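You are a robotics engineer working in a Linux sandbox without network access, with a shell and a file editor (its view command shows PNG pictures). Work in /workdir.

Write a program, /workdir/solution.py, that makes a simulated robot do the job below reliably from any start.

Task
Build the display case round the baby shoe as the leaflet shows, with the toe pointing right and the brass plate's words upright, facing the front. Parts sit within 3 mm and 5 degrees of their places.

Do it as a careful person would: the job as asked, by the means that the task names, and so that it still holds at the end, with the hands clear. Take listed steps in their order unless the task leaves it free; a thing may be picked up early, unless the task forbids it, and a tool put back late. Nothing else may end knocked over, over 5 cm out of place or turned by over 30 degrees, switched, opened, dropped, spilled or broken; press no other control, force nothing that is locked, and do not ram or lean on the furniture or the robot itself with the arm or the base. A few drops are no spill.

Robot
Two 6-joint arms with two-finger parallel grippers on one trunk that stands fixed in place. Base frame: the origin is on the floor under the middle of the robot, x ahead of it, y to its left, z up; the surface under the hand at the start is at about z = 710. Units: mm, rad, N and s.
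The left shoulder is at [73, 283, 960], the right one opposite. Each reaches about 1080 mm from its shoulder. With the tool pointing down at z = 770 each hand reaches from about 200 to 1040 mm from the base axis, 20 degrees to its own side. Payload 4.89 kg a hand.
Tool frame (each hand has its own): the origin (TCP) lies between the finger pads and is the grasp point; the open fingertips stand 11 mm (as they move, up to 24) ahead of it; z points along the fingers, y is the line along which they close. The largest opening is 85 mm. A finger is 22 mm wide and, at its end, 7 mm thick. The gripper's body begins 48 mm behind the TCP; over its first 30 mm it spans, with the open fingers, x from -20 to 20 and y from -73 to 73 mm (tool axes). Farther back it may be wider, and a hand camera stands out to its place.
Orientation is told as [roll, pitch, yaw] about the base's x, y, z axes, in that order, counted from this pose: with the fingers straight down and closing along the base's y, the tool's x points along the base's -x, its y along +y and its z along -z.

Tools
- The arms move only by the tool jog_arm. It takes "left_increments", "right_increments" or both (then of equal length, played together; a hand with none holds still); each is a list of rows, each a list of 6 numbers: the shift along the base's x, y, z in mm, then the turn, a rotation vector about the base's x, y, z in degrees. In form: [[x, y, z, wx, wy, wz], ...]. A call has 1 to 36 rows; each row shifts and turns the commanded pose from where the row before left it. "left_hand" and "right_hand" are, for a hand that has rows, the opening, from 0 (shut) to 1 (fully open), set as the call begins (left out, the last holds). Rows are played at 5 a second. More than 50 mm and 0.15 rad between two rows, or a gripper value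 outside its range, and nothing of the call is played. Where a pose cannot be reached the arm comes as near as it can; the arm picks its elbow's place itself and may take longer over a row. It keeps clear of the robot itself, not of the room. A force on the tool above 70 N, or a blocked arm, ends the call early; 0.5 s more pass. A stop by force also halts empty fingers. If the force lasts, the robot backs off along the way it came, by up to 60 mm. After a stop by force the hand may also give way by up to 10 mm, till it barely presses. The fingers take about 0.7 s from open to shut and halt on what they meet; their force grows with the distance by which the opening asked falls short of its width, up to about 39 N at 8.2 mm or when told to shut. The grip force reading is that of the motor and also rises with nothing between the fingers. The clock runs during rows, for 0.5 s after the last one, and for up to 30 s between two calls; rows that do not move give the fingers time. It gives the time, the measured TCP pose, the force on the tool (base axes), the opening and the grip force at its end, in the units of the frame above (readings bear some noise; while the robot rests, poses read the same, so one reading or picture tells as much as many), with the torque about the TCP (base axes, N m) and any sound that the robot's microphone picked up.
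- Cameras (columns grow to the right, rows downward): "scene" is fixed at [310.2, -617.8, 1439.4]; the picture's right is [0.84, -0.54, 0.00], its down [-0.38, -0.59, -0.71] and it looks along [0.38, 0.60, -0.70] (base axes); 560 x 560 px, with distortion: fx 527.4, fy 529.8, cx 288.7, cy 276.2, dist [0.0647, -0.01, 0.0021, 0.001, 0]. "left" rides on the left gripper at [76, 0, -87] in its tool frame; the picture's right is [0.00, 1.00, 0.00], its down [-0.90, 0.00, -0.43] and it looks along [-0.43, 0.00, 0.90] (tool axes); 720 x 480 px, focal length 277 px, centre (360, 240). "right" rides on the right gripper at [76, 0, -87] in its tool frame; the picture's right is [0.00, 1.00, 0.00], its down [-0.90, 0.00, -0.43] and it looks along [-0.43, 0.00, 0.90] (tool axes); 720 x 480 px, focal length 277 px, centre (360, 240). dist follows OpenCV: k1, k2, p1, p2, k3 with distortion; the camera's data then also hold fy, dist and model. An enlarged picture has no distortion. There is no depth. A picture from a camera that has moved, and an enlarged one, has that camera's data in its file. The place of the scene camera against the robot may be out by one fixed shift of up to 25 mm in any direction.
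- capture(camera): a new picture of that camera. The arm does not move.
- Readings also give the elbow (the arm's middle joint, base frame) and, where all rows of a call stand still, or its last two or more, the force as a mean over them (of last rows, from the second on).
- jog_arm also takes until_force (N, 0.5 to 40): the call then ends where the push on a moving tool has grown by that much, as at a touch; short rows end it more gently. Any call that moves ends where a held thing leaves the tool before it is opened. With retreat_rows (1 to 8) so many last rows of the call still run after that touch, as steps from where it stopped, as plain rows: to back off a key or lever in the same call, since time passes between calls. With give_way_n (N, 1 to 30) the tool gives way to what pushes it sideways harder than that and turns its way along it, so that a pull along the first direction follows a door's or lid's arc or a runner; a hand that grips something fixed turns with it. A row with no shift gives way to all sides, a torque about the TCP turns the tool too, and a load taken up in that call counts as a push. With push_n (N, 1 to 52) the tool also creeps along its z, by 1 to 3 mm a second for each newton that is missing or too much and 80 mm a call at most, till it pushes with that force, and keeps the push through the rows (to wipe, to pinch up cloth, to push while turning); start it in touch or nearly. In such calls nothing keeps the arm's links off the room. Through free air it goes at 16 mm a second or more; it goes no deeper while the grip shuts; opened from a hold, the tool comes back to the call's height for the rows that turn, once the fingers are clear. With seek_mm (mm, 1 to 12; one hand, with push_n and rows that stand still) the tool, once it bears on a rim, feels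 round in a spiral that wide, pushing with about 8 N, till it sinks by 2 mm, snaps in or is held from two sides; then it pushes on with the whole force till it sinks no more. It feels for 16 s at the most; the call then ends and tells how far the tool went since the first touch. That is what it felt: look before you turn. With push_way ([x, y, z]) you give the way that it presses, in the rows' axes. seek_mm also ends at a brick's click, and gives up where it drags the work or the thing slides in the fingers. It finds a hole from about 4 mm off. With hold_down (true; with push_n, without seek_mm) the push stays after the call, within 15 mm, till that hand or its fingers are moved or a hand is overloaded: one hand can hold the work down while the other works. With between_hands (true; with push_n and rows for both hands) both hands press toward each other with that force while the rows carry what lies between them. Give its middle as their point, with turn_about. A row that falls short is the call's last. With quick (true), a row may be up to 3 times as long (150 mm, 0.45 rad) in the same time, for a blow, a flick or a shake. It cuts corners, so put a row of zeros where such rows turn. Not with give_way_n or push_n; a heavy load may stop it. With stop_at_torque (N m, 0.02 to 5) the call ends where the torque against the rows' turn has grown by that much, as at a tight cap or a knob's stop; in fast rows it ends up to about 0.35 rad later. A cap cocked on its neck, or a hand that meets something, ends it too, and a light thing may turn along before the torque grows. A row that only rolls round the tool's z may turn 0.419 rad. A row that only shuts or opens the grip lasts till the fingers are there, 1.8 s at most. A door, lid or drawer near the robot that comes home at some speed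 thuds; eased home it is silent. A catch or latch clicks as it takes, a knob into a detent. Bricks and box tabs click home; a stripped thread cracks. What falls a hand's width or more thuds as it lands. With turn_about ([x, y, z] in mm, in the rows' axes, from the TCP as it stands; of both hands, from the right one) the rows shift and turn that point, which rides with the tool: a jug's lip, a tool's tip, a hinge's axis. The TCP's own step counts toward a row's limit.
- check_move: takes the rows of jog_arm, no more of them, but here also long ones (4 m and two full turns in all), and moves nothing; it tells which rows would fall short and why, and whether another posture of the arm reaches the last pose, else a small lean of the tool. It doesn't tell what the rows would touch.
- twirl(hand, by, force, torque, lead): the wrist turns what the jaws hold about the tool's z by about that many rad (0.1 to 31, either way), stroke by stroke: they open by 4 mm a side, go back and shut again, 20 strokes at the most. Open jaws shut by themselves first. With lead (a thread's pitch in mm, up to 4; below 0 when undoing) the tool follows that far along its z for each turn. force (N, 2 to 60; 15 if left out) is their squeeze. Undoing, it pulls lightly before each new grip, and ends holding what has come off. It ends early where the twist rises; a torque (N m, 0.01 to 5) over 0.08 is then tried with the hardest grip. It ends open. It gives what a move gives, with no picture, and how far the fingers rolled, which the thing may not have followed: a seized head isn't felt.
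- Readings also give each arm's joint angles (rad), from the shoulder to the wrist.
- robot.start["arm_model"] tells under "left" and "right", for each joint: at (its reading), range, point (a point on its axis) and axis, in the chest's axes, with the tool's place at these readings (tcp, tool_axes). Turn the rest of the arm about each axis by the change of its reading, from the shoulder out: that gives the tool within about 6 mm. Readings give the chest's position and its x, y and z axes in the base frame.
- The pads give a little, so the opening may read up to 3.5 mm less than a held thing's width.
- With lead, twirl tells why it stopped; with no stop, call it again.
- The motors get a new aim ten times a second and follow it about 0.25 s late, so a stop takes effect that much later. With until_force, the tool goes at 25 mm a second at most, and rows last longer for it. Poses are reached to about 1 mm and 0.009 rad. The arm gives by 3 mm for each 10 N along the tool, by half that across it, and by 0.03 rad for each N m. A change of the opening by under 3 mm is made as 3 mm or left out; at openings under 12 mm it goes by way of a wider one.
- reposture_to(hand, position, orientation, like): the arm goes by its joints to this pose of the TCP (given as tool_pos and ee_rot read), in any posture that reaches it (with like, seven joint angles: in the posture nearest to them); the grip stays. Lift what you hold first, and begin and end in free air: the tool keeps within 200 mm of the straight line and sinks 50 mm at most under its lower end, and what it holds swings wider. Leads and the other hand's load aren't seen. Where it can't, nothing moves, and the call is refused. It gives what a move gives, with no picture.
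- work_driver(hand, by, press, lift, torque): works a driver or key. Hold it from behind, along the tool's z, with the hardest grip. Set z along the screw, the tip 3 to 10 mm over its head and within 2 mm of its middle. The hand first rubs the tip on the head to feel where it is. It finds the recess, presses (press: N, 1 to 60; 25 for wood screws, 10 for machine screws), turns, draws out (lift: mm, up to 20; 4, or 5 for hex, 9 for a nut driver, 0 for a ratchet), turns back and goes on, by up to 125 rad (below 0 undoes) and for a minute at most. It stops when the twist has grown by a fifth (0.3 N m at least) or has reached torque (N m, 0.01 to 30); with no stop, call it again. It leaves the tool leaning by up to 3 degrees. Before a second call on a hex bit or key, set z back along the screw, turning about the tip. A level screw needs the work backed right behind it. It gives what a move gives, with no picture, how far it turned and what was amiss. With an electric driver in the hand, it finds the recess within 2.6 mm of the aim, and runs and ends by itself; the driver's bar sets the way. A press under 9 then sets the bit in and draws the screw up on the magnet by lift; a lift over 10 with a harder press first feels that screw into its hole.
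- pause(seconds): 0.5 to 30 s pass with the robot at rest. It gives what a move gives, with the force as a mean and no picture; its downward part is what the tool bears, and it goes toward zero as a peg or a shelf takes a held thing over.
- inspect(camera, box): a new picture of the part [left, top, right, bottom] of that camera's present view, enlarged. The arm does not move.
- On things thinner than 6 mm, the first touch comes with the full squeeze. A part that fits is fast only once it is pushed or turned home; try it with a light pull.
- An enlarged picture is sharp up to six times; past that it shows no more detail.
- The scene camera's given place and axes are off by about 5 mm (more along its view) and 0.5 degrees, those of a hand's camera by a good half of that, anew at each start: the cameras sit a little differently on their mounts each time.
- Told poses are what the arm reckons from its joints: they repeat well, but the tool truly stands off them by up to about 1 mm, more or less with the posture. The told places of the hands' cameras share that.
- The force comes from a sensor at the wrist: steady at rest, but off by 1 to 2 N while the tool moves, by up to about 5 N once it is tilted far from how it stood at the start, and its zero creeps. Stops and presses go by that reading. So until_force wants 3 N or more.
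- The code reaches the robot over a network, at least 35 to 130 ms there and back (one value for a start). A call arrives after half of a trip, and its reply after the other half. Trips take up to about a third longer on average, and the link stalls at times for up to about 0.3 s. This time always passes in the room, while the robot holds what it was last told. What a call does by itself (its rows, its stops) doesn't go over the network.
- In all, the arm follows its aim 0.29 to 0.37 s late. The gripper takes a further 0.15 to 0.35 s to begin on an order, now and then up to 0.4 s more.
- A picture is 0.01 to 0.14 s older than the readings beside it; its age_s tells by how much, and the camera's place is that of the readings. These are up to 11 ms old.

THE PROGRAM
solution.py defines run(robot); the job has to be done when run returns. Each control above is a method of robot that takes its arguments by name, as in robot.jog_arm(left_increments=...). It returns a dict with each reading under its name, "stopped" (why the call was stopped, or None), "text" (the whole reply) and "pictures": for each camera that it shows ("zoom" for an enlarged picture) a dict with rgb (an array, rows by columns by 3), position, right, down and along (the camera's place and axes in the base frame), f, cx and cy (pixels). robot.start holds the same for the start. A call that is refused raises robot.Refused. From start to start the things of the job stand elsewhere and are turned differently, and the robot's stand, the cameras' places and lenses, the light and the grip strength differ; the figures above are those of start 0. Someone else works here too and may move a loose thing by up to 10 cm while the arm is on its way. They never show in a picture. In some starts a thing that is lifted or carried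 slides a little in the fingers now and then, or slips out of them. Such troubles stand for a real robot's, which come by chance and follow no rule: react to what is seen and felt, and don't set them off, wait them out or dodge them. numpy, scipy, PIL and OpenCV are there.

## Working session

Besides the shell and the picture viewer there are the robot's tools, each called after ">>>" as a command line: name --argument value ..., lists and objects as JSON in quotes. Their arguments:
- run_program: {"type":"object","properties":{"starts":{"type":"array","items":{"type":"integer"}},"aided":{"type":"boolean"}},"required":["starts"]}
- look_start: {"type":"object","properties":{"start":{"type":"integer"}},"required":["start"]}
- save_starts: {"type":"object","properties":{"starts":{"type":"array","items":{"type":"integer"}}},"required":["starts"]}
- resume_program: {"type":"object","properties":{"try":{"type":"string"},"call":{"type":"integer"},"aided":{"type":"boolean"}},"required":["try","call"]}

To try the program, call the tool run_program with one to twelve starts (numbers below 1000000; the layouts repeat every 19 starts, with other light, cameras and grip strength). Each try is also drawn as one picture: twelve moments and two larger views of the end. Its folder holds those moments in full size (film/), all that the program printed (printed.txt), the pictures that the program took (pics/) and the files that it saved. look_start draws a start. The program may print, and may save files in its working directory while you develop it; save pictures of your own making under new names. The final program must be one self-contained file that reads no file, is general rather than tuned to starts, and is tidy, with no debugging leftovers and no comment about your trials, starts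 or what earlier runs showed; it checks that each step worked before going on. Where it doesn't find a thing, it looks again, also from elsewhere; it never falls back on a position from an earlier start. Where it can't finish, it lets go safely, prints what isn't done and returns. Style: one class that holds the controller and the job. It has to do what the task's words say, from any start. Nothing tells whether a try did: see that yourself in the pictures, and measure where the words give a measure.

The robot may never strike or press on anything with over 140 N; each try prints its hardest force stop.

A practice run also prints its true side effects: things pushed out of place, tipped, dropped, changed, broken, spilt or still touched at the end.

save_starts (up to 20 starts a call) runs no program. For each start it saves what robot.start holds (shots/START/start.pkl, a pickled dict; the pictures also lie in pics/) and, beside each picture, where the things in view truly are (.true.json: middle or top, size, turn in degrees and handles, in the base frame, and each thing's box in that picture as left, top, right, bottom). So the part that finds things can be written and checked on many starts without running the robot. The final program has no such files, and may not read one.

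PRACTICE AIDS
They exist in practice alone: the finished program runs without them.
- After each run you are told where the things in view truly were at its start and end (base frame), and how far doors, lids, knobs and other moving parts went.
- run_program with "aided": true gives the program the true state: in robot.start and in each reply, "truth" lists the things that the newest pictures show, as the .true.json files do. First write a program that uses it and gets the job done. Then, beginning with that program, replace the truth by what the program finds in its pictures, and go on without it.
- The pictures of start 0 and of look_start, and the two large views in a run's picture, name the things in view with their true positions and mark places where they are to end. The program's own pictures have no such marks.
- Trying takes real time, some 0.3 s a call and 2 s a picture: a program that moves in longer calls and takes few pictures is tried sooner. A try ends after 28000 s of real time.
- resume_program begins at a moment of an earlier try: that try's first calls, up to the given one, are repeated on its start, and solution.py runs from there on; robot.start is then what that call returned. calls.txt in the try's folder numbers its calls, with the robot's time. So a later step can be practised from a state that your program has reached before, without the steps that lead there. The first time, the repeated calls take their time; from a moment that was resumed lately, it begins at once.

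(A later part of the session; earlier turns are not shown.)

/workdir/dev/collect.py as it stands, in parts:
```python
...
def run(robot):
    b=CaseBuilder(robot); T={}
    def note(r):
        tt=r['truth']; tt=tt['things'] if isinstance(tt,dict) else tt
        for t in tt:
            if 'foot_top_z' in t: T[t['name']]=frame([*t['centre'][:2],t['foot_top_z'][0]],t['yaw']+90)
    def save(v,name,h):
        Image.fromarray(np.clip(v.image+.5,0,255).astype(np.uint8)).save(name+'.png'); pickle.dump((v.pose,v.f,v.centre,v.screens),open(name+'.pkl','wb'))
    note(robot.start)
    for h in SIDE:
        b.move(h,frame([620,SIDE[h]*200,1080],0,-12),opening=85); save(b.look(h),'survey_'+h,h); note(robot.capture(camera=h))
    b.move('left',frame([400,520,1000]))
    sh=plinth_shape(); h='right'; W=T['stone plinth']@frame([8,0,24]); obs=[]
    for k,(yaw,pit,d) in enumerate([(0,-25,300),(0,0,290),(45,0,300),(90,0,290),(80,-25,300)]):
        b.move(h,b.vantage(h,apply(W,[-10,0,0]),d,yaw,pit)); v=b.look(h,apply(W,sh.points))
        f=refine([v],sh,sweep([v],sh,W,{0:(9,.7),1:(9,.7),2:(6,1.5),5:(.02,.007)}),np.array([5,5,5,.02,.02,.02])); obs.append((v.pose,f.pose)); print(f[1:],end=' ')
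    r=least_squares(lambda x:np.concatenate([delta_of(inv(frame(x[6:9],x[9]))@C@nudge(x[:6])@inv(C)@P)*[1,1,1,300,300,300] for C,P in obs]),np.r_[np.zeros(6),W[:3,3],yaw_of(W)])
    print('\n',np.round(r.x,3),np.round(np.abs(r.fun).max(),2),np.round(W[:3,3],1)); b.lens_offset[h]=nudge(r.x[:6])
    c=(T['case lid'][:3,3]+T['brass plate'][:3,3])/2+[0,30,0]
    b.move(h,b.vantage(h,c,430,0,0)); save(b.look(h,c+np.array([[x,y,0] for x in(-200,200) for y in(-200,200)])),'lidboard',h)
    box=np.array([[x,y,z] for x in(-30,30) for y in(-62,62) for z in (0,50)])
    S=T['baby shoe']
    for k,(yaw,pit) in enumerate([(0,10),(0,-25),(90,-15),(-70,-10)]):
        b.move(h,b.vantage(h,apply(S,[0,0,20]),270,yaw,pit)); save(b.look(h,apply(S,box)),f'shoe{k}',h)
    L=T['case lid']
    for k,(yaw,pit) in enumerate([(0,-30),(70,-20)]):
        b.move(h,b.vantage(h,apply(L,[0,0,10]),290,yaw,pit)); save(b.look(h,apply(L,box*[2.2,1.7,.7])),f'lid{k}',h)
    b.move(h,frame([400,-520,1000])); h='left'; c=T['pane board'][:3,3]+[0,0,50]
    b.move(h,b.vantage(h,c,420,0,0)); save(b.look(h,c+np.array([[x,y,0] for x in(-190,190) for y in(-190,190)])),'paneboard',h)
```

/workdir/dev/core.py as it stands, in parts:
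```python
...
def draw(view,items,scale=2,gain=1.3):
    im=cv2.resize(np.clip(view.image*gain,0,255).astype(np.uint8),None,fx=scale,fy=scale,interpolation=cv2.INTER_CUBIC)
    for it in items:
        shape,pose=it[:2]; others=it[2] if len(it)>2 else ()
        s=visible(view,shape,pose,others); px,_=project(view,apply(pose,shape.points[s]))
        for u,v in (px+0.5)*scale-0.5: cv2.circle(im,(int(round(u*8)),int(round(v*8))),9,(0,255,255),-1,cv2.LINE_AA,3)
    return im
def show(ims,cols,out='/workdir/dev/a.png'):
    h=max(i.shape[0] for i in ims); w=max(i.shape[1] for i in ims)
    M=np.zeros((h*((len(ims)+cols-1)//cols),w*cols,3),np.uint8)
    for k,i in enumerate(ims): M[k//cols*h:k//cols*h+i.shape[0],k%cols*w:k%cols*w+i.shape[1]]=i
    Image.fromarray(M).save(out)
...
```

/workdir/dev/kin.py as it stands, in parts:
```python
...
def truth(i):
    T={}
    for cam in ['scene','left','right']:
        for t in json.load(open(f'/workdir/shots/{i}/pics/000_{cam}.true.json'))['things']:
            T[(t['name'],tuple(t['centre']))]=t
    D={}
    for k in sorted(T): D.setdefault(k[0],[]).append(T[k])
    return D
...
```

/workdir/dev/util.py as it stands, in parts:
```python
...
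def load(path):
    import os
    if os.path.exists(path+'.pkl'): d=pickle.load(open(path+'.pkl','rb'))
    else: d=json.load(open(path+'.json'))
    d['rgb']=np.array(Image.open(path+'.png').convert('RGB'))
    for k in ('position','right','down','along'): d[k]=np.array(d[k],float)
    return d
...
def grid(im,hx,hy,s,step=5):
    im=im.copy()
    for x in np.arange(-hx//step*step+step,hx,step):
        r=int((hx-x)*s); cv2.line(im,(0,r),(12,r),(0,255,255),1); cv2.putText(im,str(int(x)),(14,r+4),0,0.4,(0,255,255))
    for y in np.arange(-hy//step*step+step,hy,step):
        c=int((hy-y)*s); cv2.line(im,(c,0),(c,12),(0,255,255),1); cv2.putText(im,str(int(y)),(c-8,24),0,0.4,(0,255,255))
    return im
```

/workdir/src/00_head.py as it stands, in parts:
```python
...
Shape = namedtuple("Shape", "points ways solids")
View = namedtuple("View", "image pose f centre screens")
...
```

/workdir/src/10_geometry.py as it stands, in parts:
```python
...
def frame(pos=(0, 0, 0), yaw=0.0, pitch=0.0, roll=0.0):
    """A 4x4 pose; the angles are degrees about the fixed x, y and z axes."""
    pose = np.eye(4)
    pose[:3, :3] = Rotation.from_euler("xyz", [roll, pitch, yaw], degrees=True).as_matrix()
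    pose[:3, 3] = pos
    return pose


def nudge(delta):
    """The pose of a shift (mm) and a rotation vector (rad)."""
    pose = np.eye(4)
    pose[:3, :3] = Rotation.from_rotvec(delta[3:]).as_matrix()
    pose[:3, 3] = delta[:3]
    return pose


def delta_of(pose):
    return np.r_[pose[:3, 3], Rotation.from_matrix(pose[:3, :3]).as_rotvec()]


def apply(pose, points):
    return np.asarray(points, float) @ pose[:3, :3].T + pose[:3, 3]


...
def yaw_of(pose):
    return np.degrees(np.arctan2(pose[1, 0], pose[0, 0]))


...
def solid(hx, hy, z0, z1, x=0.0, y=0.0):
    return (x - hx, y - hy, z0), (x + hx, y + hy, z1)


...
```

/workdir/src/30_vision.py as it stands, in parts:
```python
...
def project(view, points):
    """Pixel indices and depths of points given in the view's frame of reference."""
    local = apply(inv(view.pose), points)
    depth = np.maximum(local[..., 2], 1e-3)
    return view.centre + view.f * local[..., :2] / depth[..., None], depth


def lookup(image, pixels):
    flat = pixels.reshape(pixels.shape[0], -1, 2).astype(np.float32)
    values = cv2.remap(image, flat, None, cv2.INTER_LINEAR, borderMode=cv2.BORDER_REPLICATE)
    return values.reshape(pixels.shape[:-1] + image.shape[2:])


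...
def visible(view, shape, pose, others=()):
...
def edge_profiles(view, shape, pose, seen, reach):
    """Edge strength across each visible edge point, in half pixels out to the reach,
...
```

View /workdir/dev/a.png

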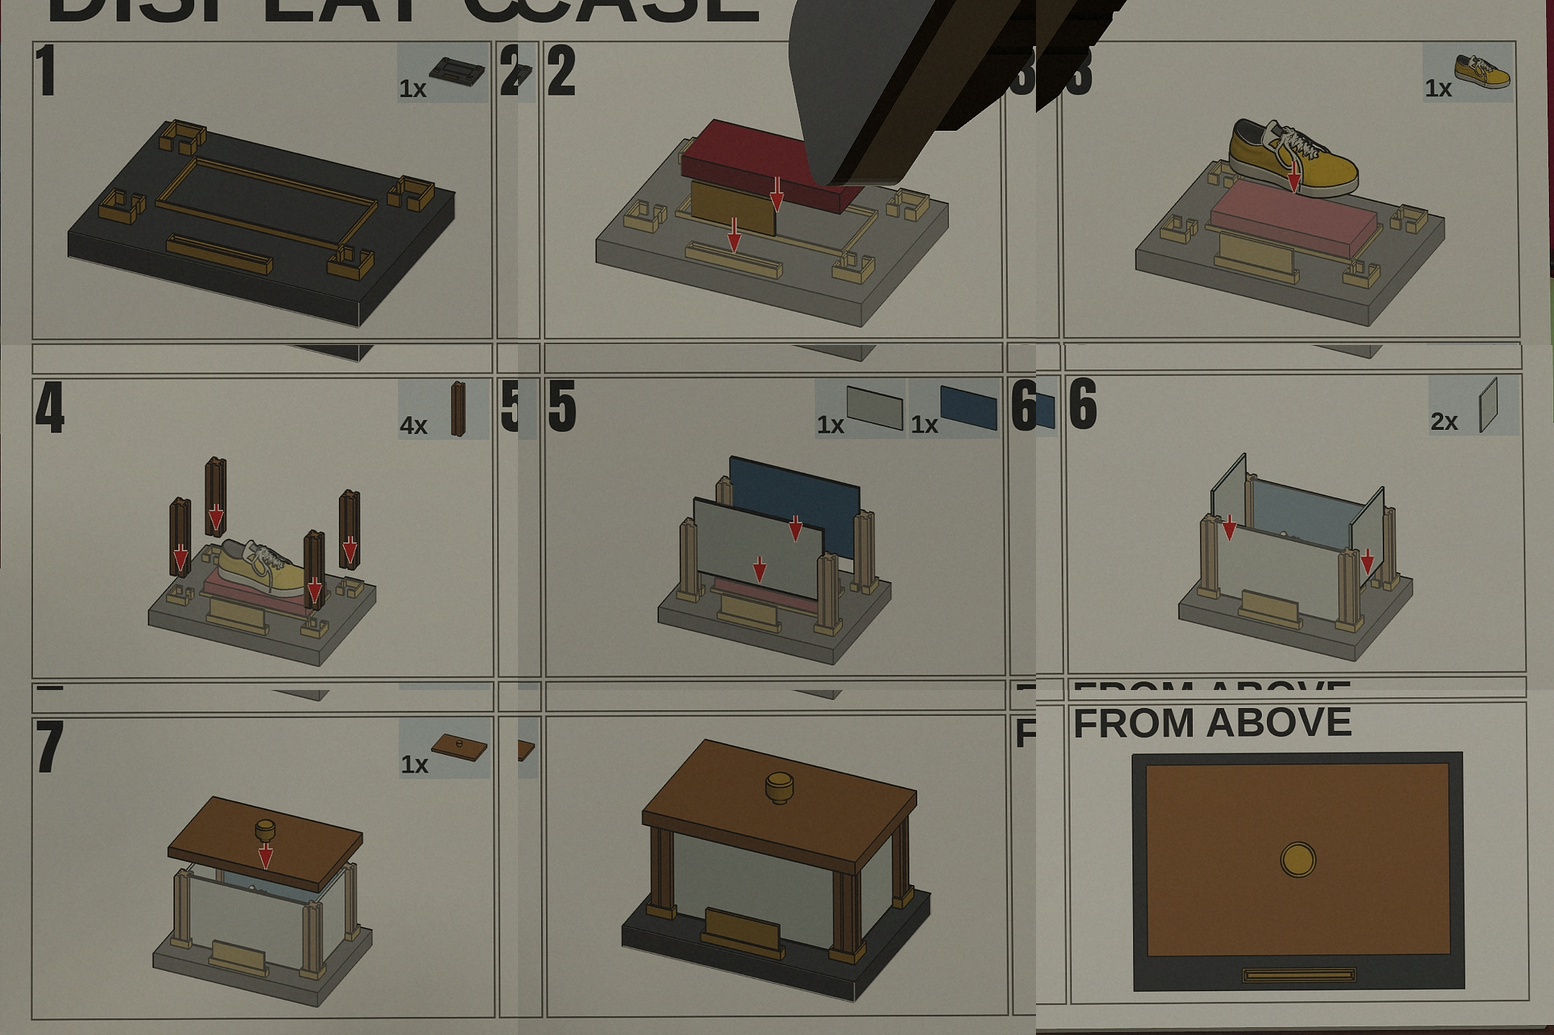

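View /workdir/dev/b.png

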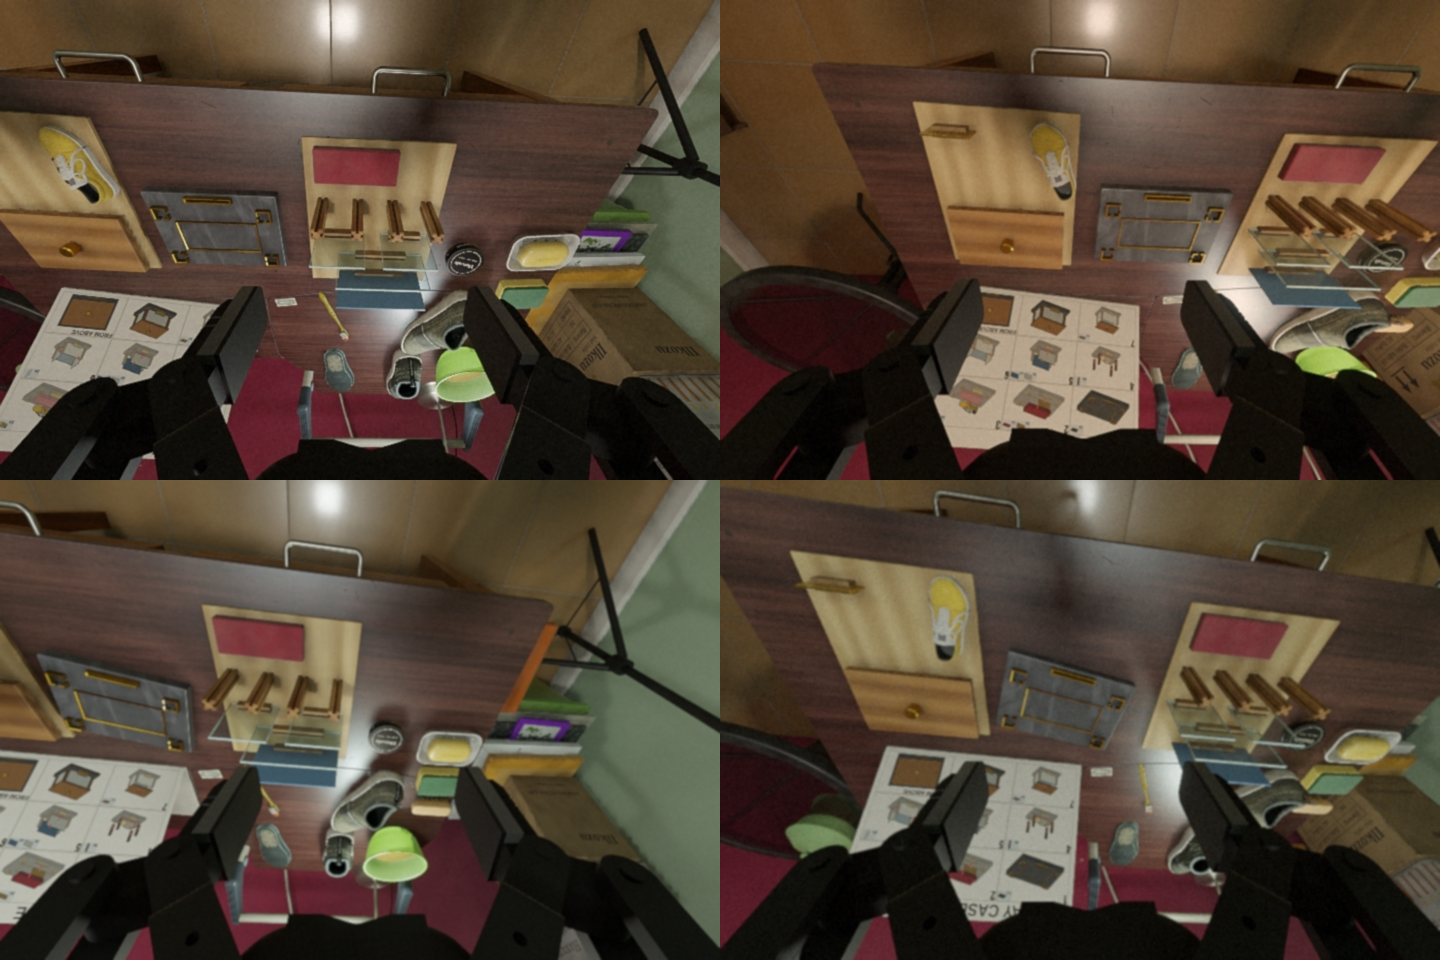

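View /workdir/dev/c.png

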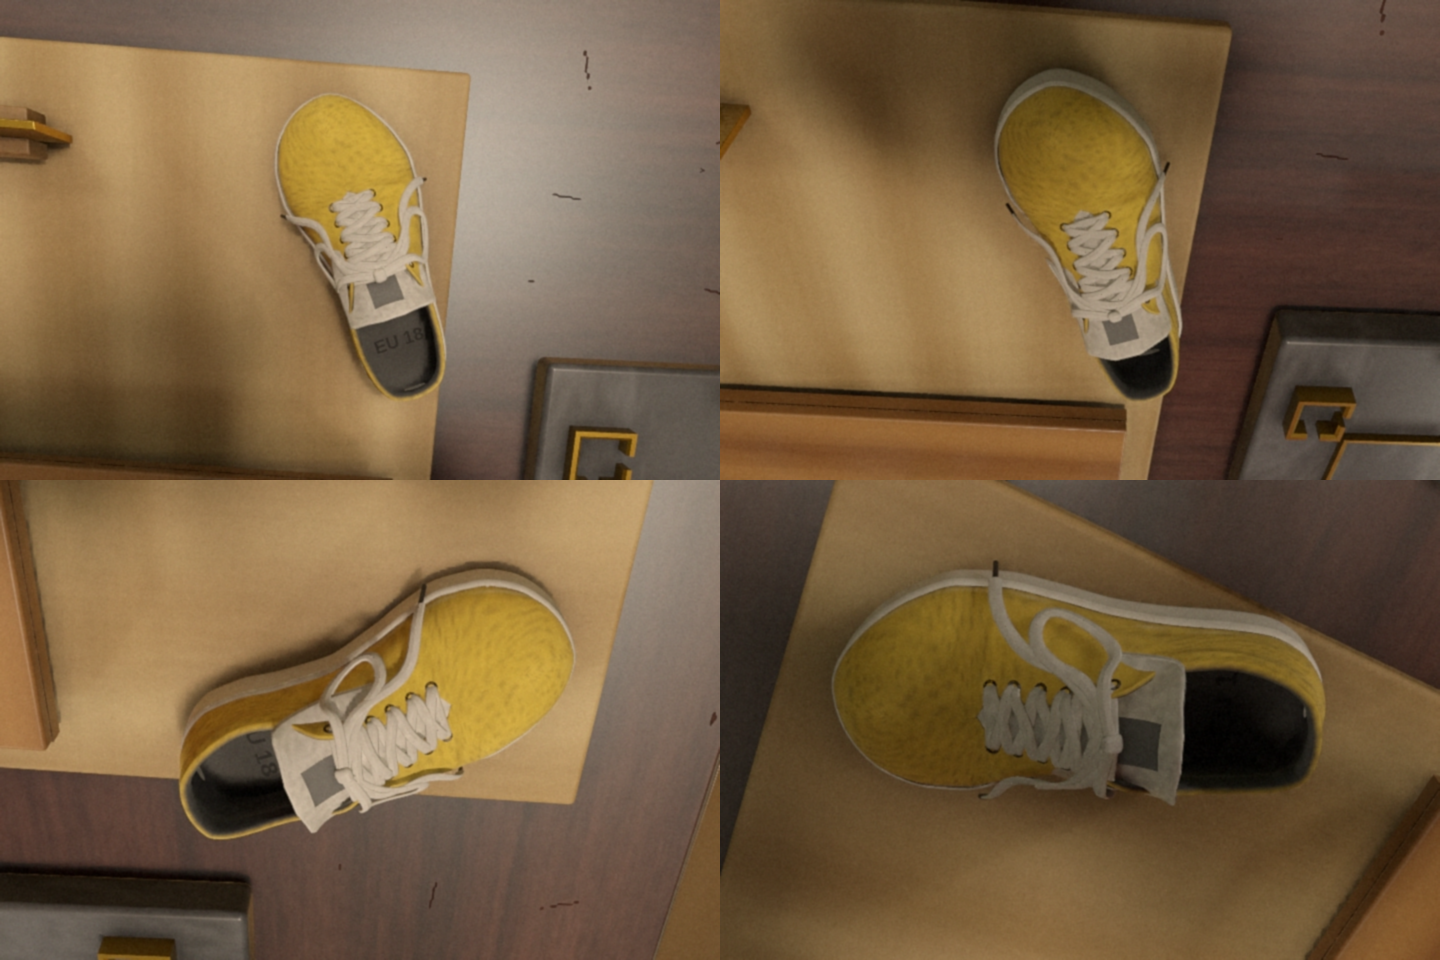

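```bash
cd /workdir; cat >> dev/core.py <<'E'
def ldview(path):
    pose,f,c,sc=pickle.load(open(path+'.pkl','rb'))
    return View(np.array(Image.open(path+'.png').convert('RGB')).astype(np.float32),pose,f,c,sc)
def truths(i):
    from kin import truth
    return {k:[frame([*t['centre'][:2],t['foot_top_z'][0]],t['yaw']+90) for t in v if 'foot_top_z' in t] for k,v in truth(i).items()}
RUNS={1:'/workdir/runs/008_start1',3:'/workdir/runs/009_start3',6:'/workdir/runs/009_start6',8:'/workdir/runs/009_start8',12:'/workdir/runs/009_start12'}
np.set_printoptions(suppress=True,linewidth=200,precision=2)
E
cat > dev/shoe1.py <<'E'
from core import *
V=[];P=[]
for i,r in RUNS.items():
    S=truths(i)['baby shoe'][0]; print(i,S[:3,3],yaw_of(S))
    for k in range(4): V.append(ldview(f'{r}/shoe{k}')); P.append(S)
s=5;hx,hy=34,66
xs=np.arange(hx,-hx,-1/s); ys=np.arange(hy,-hy,-1/s); X,Y=np.meshgrid(xs,ys,indexing='ij')
from util import grid
def orth(v,T,Z): return lookup(v.image,project(v,apply(T,np.stack([X,Y,Z+0*X],-1)))[0])
cost=[];col=[]
zs=np.arange(0,53,1.)
for z in zs:
    c=0
    ims=[np.log(orth(v,T,z)+10) for v,T in zip(V,P)]
    F=np.array([i-cv2.GaussianBlur(i,(0,0),8) for i in ims]).reshape(5,4,*X.shape,3)
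    d=np.minimum(np.abs(F-np.median(F,1,keepdims=True)).sum(-1),.3).mean((0,1))
    cost.append(cv2.GaussianBlur(d.astype(np.float32),(0,0),5)); col.append(np.exp(np.median(ims,0))-10)
cost=np.array(cost); b=cost.argmin(0); col=np.array(col)
tex=np.take_along_axis(col,b[None,...,None],0)[0]
H=cv2.applyColorMap((zs[b]*4.8).astype(np.uint8),cv2.COLORMAP_JET)[...,::-1].copy()
for r in range(15,H.shape[0],25):
    for c in range(15,H.shape[1],25): cv2.putText(H,str(int(zs[b[r,c]])),(c-7,r+4),0,.33,(255,255,255))
u=lambda a: np.clip(a*1.3,0,255).astype(np.uint8)
show([grid(u(tex),hx,hy,s,10),grid(H,hx,hy,s,10),grid(u(col[9]),hx,hy,s,10),grid(u(col[40]),hx,hy,s,10)],2)
E
cd dev; python shoe1.py
```

```text
1 [ 789. -157.  718.] 116.00000000000001
3 [ 701. -241.  718.] -71.00000000000001
6 [ 653. -327.  718.] 40.0
8 [ 663. -397.  718.] -104.0
12 [ 775. -228.  718.] 69.0
```

View /workdir/dev/a.png

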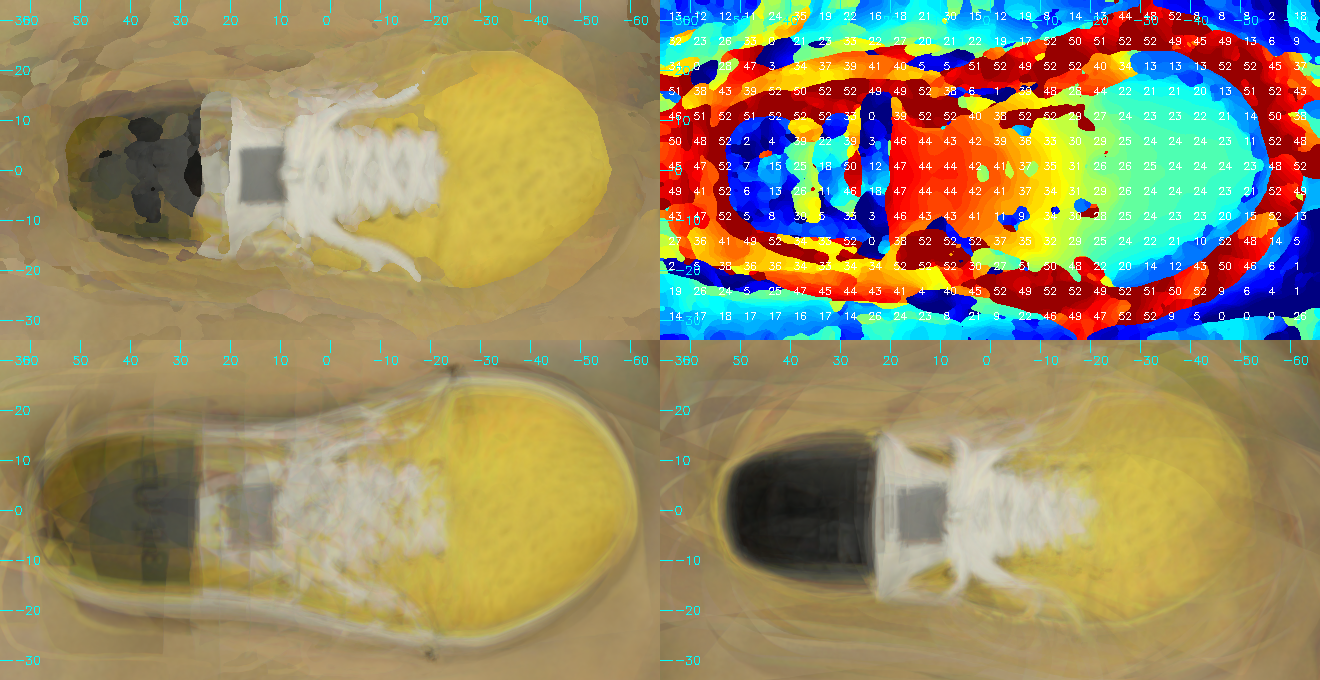

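```bash
cd /workdir; cat > dev/shoe2.py <<'E'
from core import *
from scipy.interpolate import CubicSpline
V=[];P=[];G=[]
for g,(i,r) in enumerate(RUNS.items()):
    P.append(truths(i)['baby shoe'][0])
    for k in range(4): V.append(ldview(f'{r}/shoe{k}')); G.append(g)
P0=[p.copy() for p in P]
WELT=np.array([(0,-58.5,11),(14,-52,10.5),(22.5,-38,9.5),(22.5,-20,9.5),(16,2,9.5),(14.5,24,9.5),(14,44,9.5),(8,55,9.5),(0,57.5,9.5),(-8,55,9.5),(-14.5,44,9.5),(-17.5,24,9.5),(-20.5,2,9.5),(-24,-20,9.5),(-21,-38,9.5),(-12,-52,10.5)],float)
RIM=np.array([(15,24,36),(14.5,36,36),(9,49,41),(0,52.5,42),(-9,49,41),(-13.5,36,36),(-15,24,36)],float)
TONGUE=np.array([(14,21,44),(7,21,47),(0,21,48.5),(-8,21,47),(-16,21,44)],float)
PATCH=np.array([(5,10,43),(5,18,46),(-6.5,18,46),(-6.5,10,43)],float)
x0=np.r_[WELT.ravel(),RIM.ravel(),TONGUE.ravel(),PATCH.ravel(),2.0,8.5]
def parts(x): 
    a=np.split(x,np.cumsum([WELT.size,RIM.size,TONGUE.size,PATCH.size])); return [q.reshape(-1,3) for q in a[:4]]+[a[4]]
SOL=np.array([solid(13,52,0,14,-1),solid(19,17,0,16,0,-26),solid(15,30,0,21,-1,-8),solid(13,30,0,30,-1,20),solid(9,11,0,38,-1,8)],float)
def curve(K,n,closed=False):
    K=np.vstack([K,K[:1]]) if closed else K
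    sp=CubicSpline(np.arange(len(K)),K,bc_type='periodic' if closed else 'natural'); t=(np.arange(n)+.5)/n*(len(K)-1)
    w=sp(t,1); return sp(t),w/norm(w,axis=1,keepdims=True)
def build(x):
    W,R,T,Pa,(d,h)=parts(x)
    p,w=curve(W,96,True); sole=p+d*np.cross(w,[0,0,1])-[0,0,h]
    r,rw=curve(R,30); t,tw=curve(T,12)
    pp=np.array([Pa[k]+(Pa[k+1]-Pa[k])*f for k in range(3) for f in(.2,.4,.6,.8)]); pw=np.repeat(np.diff(Pa,axis=0),4,0); pw/=norm(pw,axis=1,keepdims=True)
    return Shape(np.vstack([p,sole,r,t,pp]),np.vstack([w,w,rw,tw,pw]),SOL)
x=x0.copy()
for g in (4,4,3,3,2.5,2,2,1.5,1.5,1.5):
    sh=build(x); D=np.stack([(build(x+1e-3*e).points-sh.points)/1e-3 for e in np.eye(len(x))],-1)
    A=[];b=[];n=len(x)+6*len(P)+6*len(V); sup=[]
    for k,v in enumerate(V):
        T=P[G[k]]; seen=visible(v,sh,T); reach=int(2*g)+2
        st,J=edge_profiles(v,sh,T,seen,reach); l,m,r=st[:,:-2],st[:,1:-1],st[:,2:]
        off=(np.arange(1,4*reach)+np.clip(.5*(l-r)/np.minimum(l-2*m+r,-1e-9),-.5,.5))/2-reach
        me=((m>=l)&(m>r))*m**2/(m**2+.08**2)*np.exp(-.5*(off/g)**2); be=np.arange(len(me)),me.argmax(1); w=me[be]; miss=off[be]; sup.append((w>.25).mean())
        row=np.zeros((len(w),n)); row[:,:len(x)]=np.einsum('ij,ijk->ik',J[:,:3],D[seen]); row[:,len(x)+6*G[k]:len(x)+6*G[k]+6]=J; o=len(x)+6*len(P)+6*k; row[:,o:o+6]=J
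        A.append(row*w[:,None]); b.append(miss*w)
    A=np.vstack(A); b=np.concatenate(b)
    pri=np.r_[np.ones(len(x))*1.0,np.tile(1/np.array([.1,.1,.1,.001,.001,.002])**2,len(P)),np.tile(1/np.array([.1,.1,.05,.0005,.0005,.001])**2,len(V))]
    cur=np.r_[(x-x0)*.3,np.concatenate([delta_of(inv(a)@c) for a,c in zip(P0,P)]),np.zeros(6*len(V))]
    s=np.linalg.solve(A.T@A+np.diag(pri),A.T@b-pri*cur); x+=s[:len(x)]; P=[T@nudge(s[len(x)+6*k:len(x)+6*k+6]) for k,T in enumerate(P)]
print(np.round(sup,2)); 
for q in parts(x): print([tuple(map(float,r)) for r in np.round(np.atleast_2d(q),1)])
sh=build(x); print(sh.points.min(0),sh.points.max(0)); print([delta_of(inv(a)@c)*[1,1,1,57,57,57] for a,c in zip(P0,P)])
ims=[draw(V[k],[(sh,P[G[k]])],1,1.2)[40:440,130:610] for k in (4,5,6,7,0,1,2,3,17)]
show(ims,3)
E
cd dev; python shoe2.py
```

```text
[0.92 0.87 0.83 0.83 0.92 0.82 0.76 0.78 0.94 0.84 0.82 0.85 0.92 0.89 0.82 0.9  0.96 0.92 0.89 0.83]
[(0.0, -59.5, 14.7), (16.3, -53.1, 13.9), (24.4, -38.2, 11.9), (23.4, -20.5, 11.7), (16.4, 1.8, 14.1), (15.6, 23.3, 13.6), (14.3, 44.2, 7.4), (8.0, 55.6, 10.6), (0.6, 57.2, 10.0), (-8.2, 55.6, 10.4), (-15.0, 44.5, 8.2), (-18.3, 24.2, 13.7), (-20.5, 3.8, 11.9), (-25.2, -19.5, 11.5), (-22.4, -38.1, 11.7), (-13.2, -52.4, 13.6)]
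[(13.7, 23.9, 35.0), (13.7, 35.9, 33.9), (9.4, 49.3, 39.6), (0.5, 52.8, 42.2), (-10.2, 49.4, 39.8), (-14.2, 35.9, 33.8), (-14.4, 24.2, 35.0)]
[(13.4, 22.9, 43.4), (7.4, 22.6, 47.6), (0.0, 23.0, 49.4), (-8.7, 22.7, 47.8), (-15.3, 22.8, 43.3)]
[(4.6, 10.7, 41.9), (4.2, 17.7, 46.6), (-6.6, 17.7, 46.6), (-6.2, 10.7, 42.0)]
[(1.5, 9.4)]
[-26.93 -61.04  -2.03] [26.65 58.77 49.37]
[array([ 0.32, -0.22, -0.02,  0.06,  0.12, -0.04]), array([-0.47, -0.59, -0.22,  0.15, -0.11, -0.11]), array([ 0.22,  0.17, -0.06, -0.12,  0.04, -0.2 ]), array([-0.14,  0.49,  0.26, -0.06, -0.06,  0.22]), array([ 0.06,  0.18,  0.1 , -0.02,  0.  ,  0.14])]
```

View /workdir/dev/a.png

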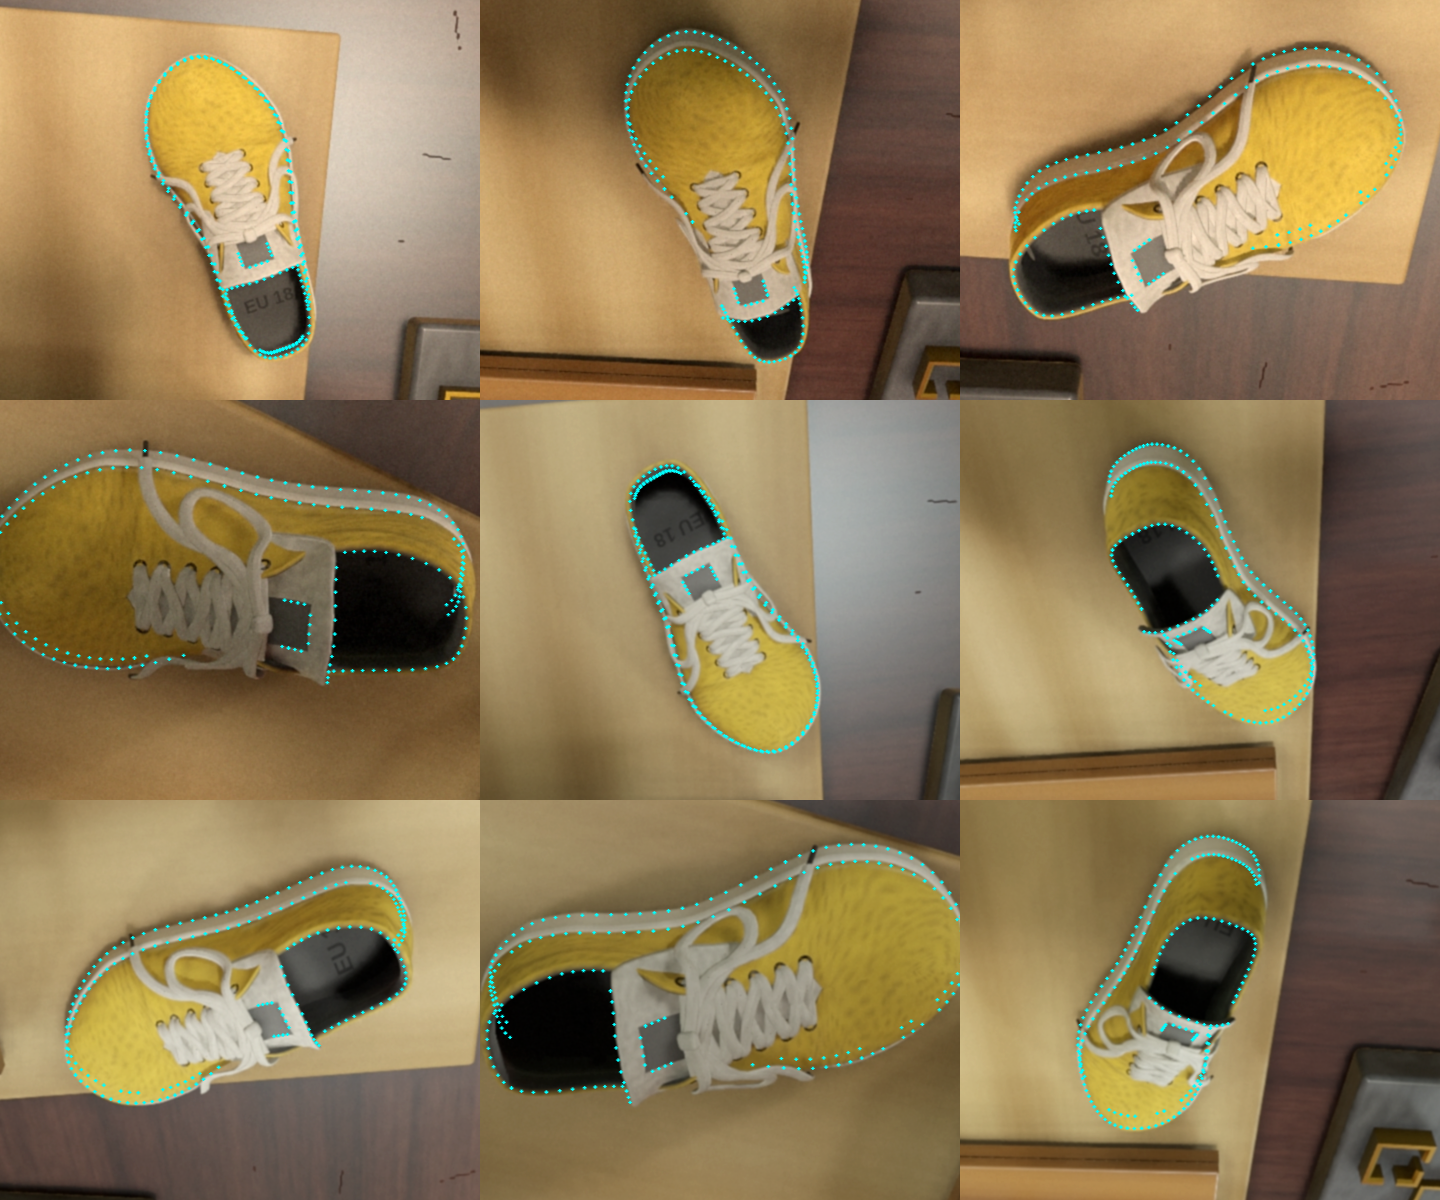

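```bash
cd /workdir/dev; python - <<'E'
s=open('shoe2.py').read()
a=s.index('WELT=');b=s.index('RIM=')
s=s[:a]+"WELT=np.array([(0,-59),(16,-53),(24.4,-38.2),(23.4,-20.5),(16.4,1.8),(15.6,23.3),(14.3,44.2),(8,55.6),(0.6,57.6),(-8.2,55.6),(-15,44.5),(-18.3,24.2),(-20.5,3.8),(-25.2,-19.5),(-22.4,-38.1),(-13.2,-52.4)],float)\n"+s[b:]
a=s.index('RIM=');b=s.index('def curve')
s=s[:a]+'''RIM=np.array([(13.7, 23.9, 35.0), (13.7, 35.9, 33.9), (9.4, 49.3, 39.6), (0.5, 52.8, 42.2), (-10.2, 49.4, 39.8), (-14.2, 35.9, 33.8), (-14.4, 24.2, 35.0)])
TONGUE=np.array([(13.4, 22.9, 43.4), (7.4, 22.6, 47.6), (0.0, 23.0, 49.4), (-8.7, 22.7, 47.8), (-15.3, 22.8, 43.3)])
PATCH=np.array([(4.6, 10.7, 41.9), (4.2, 17.7, 46.6), (-6.6, 17.7, 46.6), (-6.2, 10.7, 42.0)])
x0=np.r_[WELT.ravel(),RIM.ravel(),TONGUE.ravel(),PATCH.ravel(),1.3,10,11,3.5]
def parts(x): 
    a=np.split(x,np.cumsum([WELT.size,RIM.size,TONGUE.size,PATCH.size])); return [a[0].reshape(-1,2)]+[q.reshape(-1,3) for q in a[1:4]]+[a[4]]
'''+s[b:]
s=s.replace("W,R,T,Pa,(d,h)=parts(x)","W,R,T,Pa,(d,h,z0,sp)=parts(x); W=np.c_[W,z0+sp*np.maximum(0,(-W[:,1]-15)/45)**2]")
s=s.replace("    return Shape(","""    SOL=[]
    for y in np.arange(-55,56,5.):
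        near=p[np.abs(p[:,1]-y)<4.5]; hi=near[near[:,0]>0,0].min()-.8; lo=near[near[:,0]<0,0].max()+.8
        top=np.interp(y,[-55,-40,-20,10,20,25,52,56],[17,22,25,40,40,31,33,20])
        SOL+=[((lo,y-2.5,0),(hi,y+2.5,17)),((lo*.8,y-2.5,0),(hi*.8,y+2.5,top*.88))]
    SOL=np.array(SOL)
    return Shape(""")
open('shoe2.py','w').write(s)
E
python shoe2.py
```

```text
[0.88 0.99 0.87 0.92 0.9  0.85 0.89 0.85 0.88 0.88 0.85 0.92 0.87 0.94 0.9  0.94 0.91 0.95 0.91 0.9 ]
[(0.3, -59.5), (16.3, -53.3), (24.5, -38.4), (23.5, -20.6), (15.7, 1.9), (15.1, 23.8), (15.7, 43.7), (8.6, 55.6), (0.8, 57.5), (-7.9, 56.2), (-16.0, 45.5), (-17.8, 23.6), (-20.5, 3.8), (-25.3, -19.0), (-22.7, -37.8), (-13.0, -52.6)]
[(13.7, 23.9, 34.9), (13.7, 35.8, 33.8), (9.6, 49.2, 39.5), (0.8, 52.8, 42.4), (-10.2, 49.4, 39.8), (-14.2, 35.7, 33.7), (-14.4, 24.5, 34.8)]
[(13.4, 22.9, 43.4), (7.6, 22.6, 47.7), (-0.2, 23.1, 49.6), (-9.0, 22.7, 47.8), (-15.3, 22.8, 43.4)]
[(4.6, 10.7, 41.9), (4.2, 17.7, 46.7), (-6.6, 17.7, 46.7), (-6.2, 10.7, 41.9)]
[(1.3, 10.2, 11.9, 3.0)]
[-26.8  -60.84   1.66] [26.6  58.85 49.52]
[array([ 0.36, -0.2 , -0.  ,  0.07,  0.07, -0.07]), array([-0.5 , -0.63, -0.28,  0.14, -0.09, -0.14]), array([ 0.25,  0.24, -0.14, -0.04,  0.02, -0.23]), array([-0.17,  0.44,  0.28, -0.09, -0.02,  0.25]), array([ 0.07,  0.15,  0.15, -0.05, -0.  ,  0.18])]
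```

View /workdir/dev/a.png

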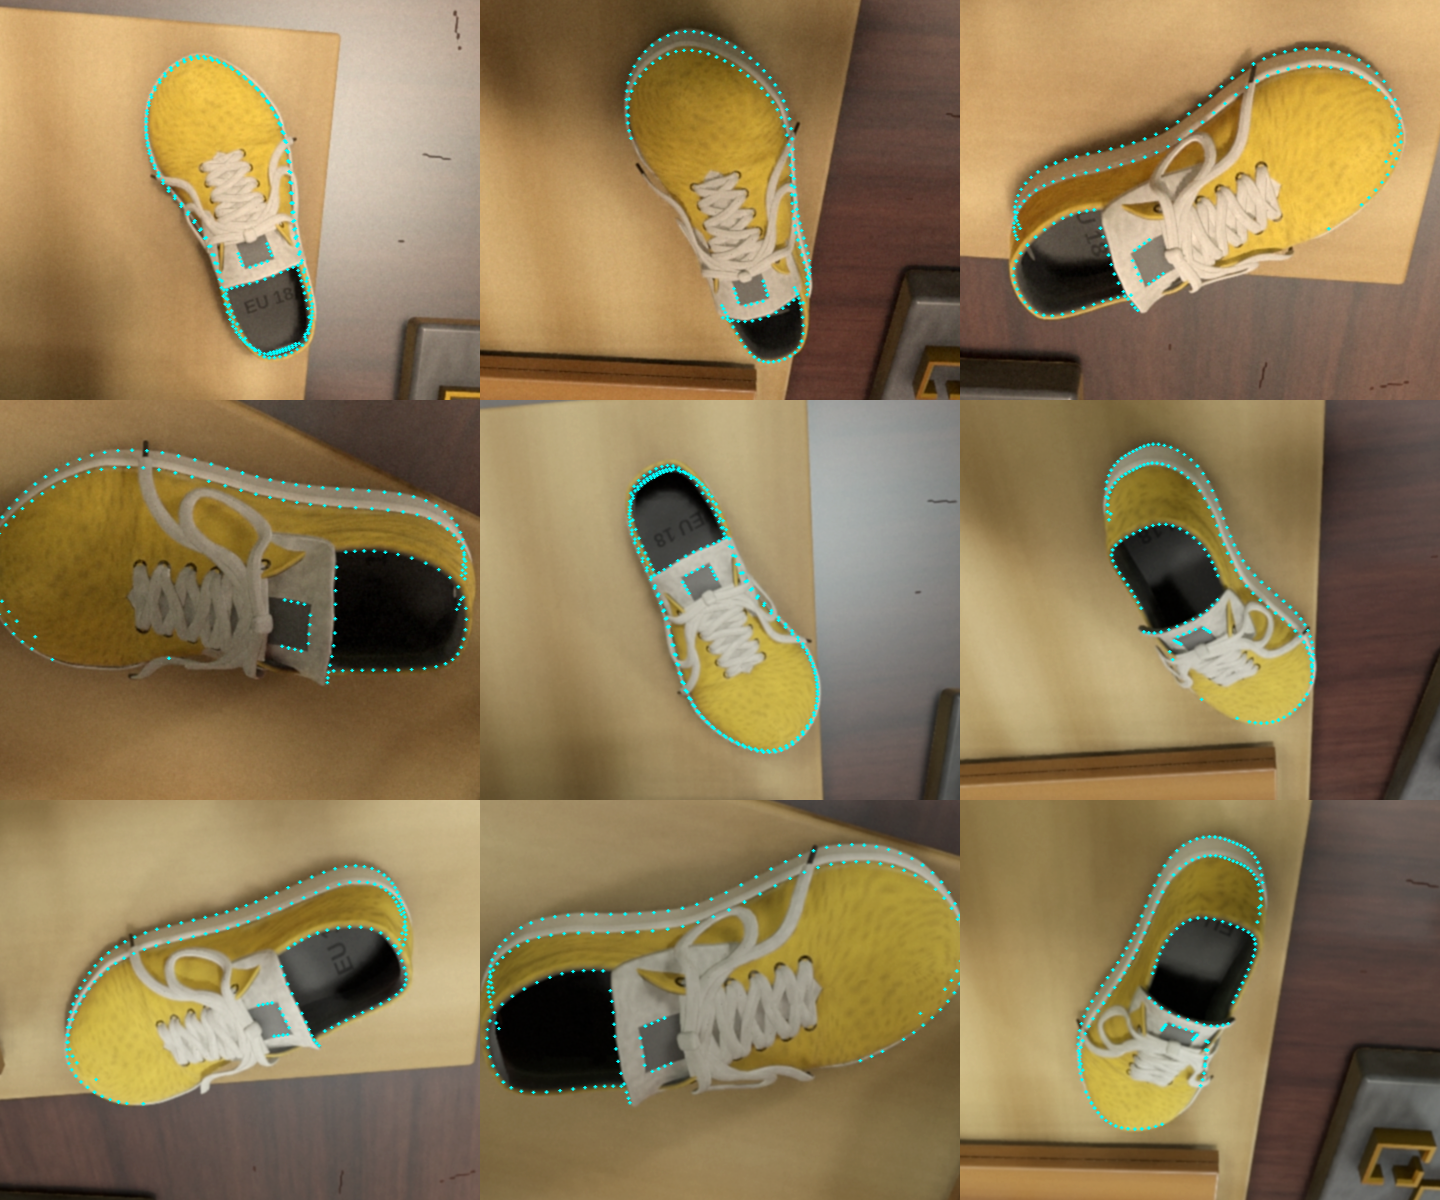

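```bash
cd /workdir/dev; python - <<'E'
from core import *
im=np.array(Image.open('../runs/003_start0/leafz21.png').convert('RGB'))[::-1,::-1]
print(im.shape)
c=cv2.resize(im[130:460,190:540],None,fx=4,fy=4,interpolation=cv2.INTER_CUBIC)
c=np.clip(c*1.6,0,255).astype(np.uint8)
Image.fromarray(c).save('a.png')
E
```

```text
(480, 720, 3)
```

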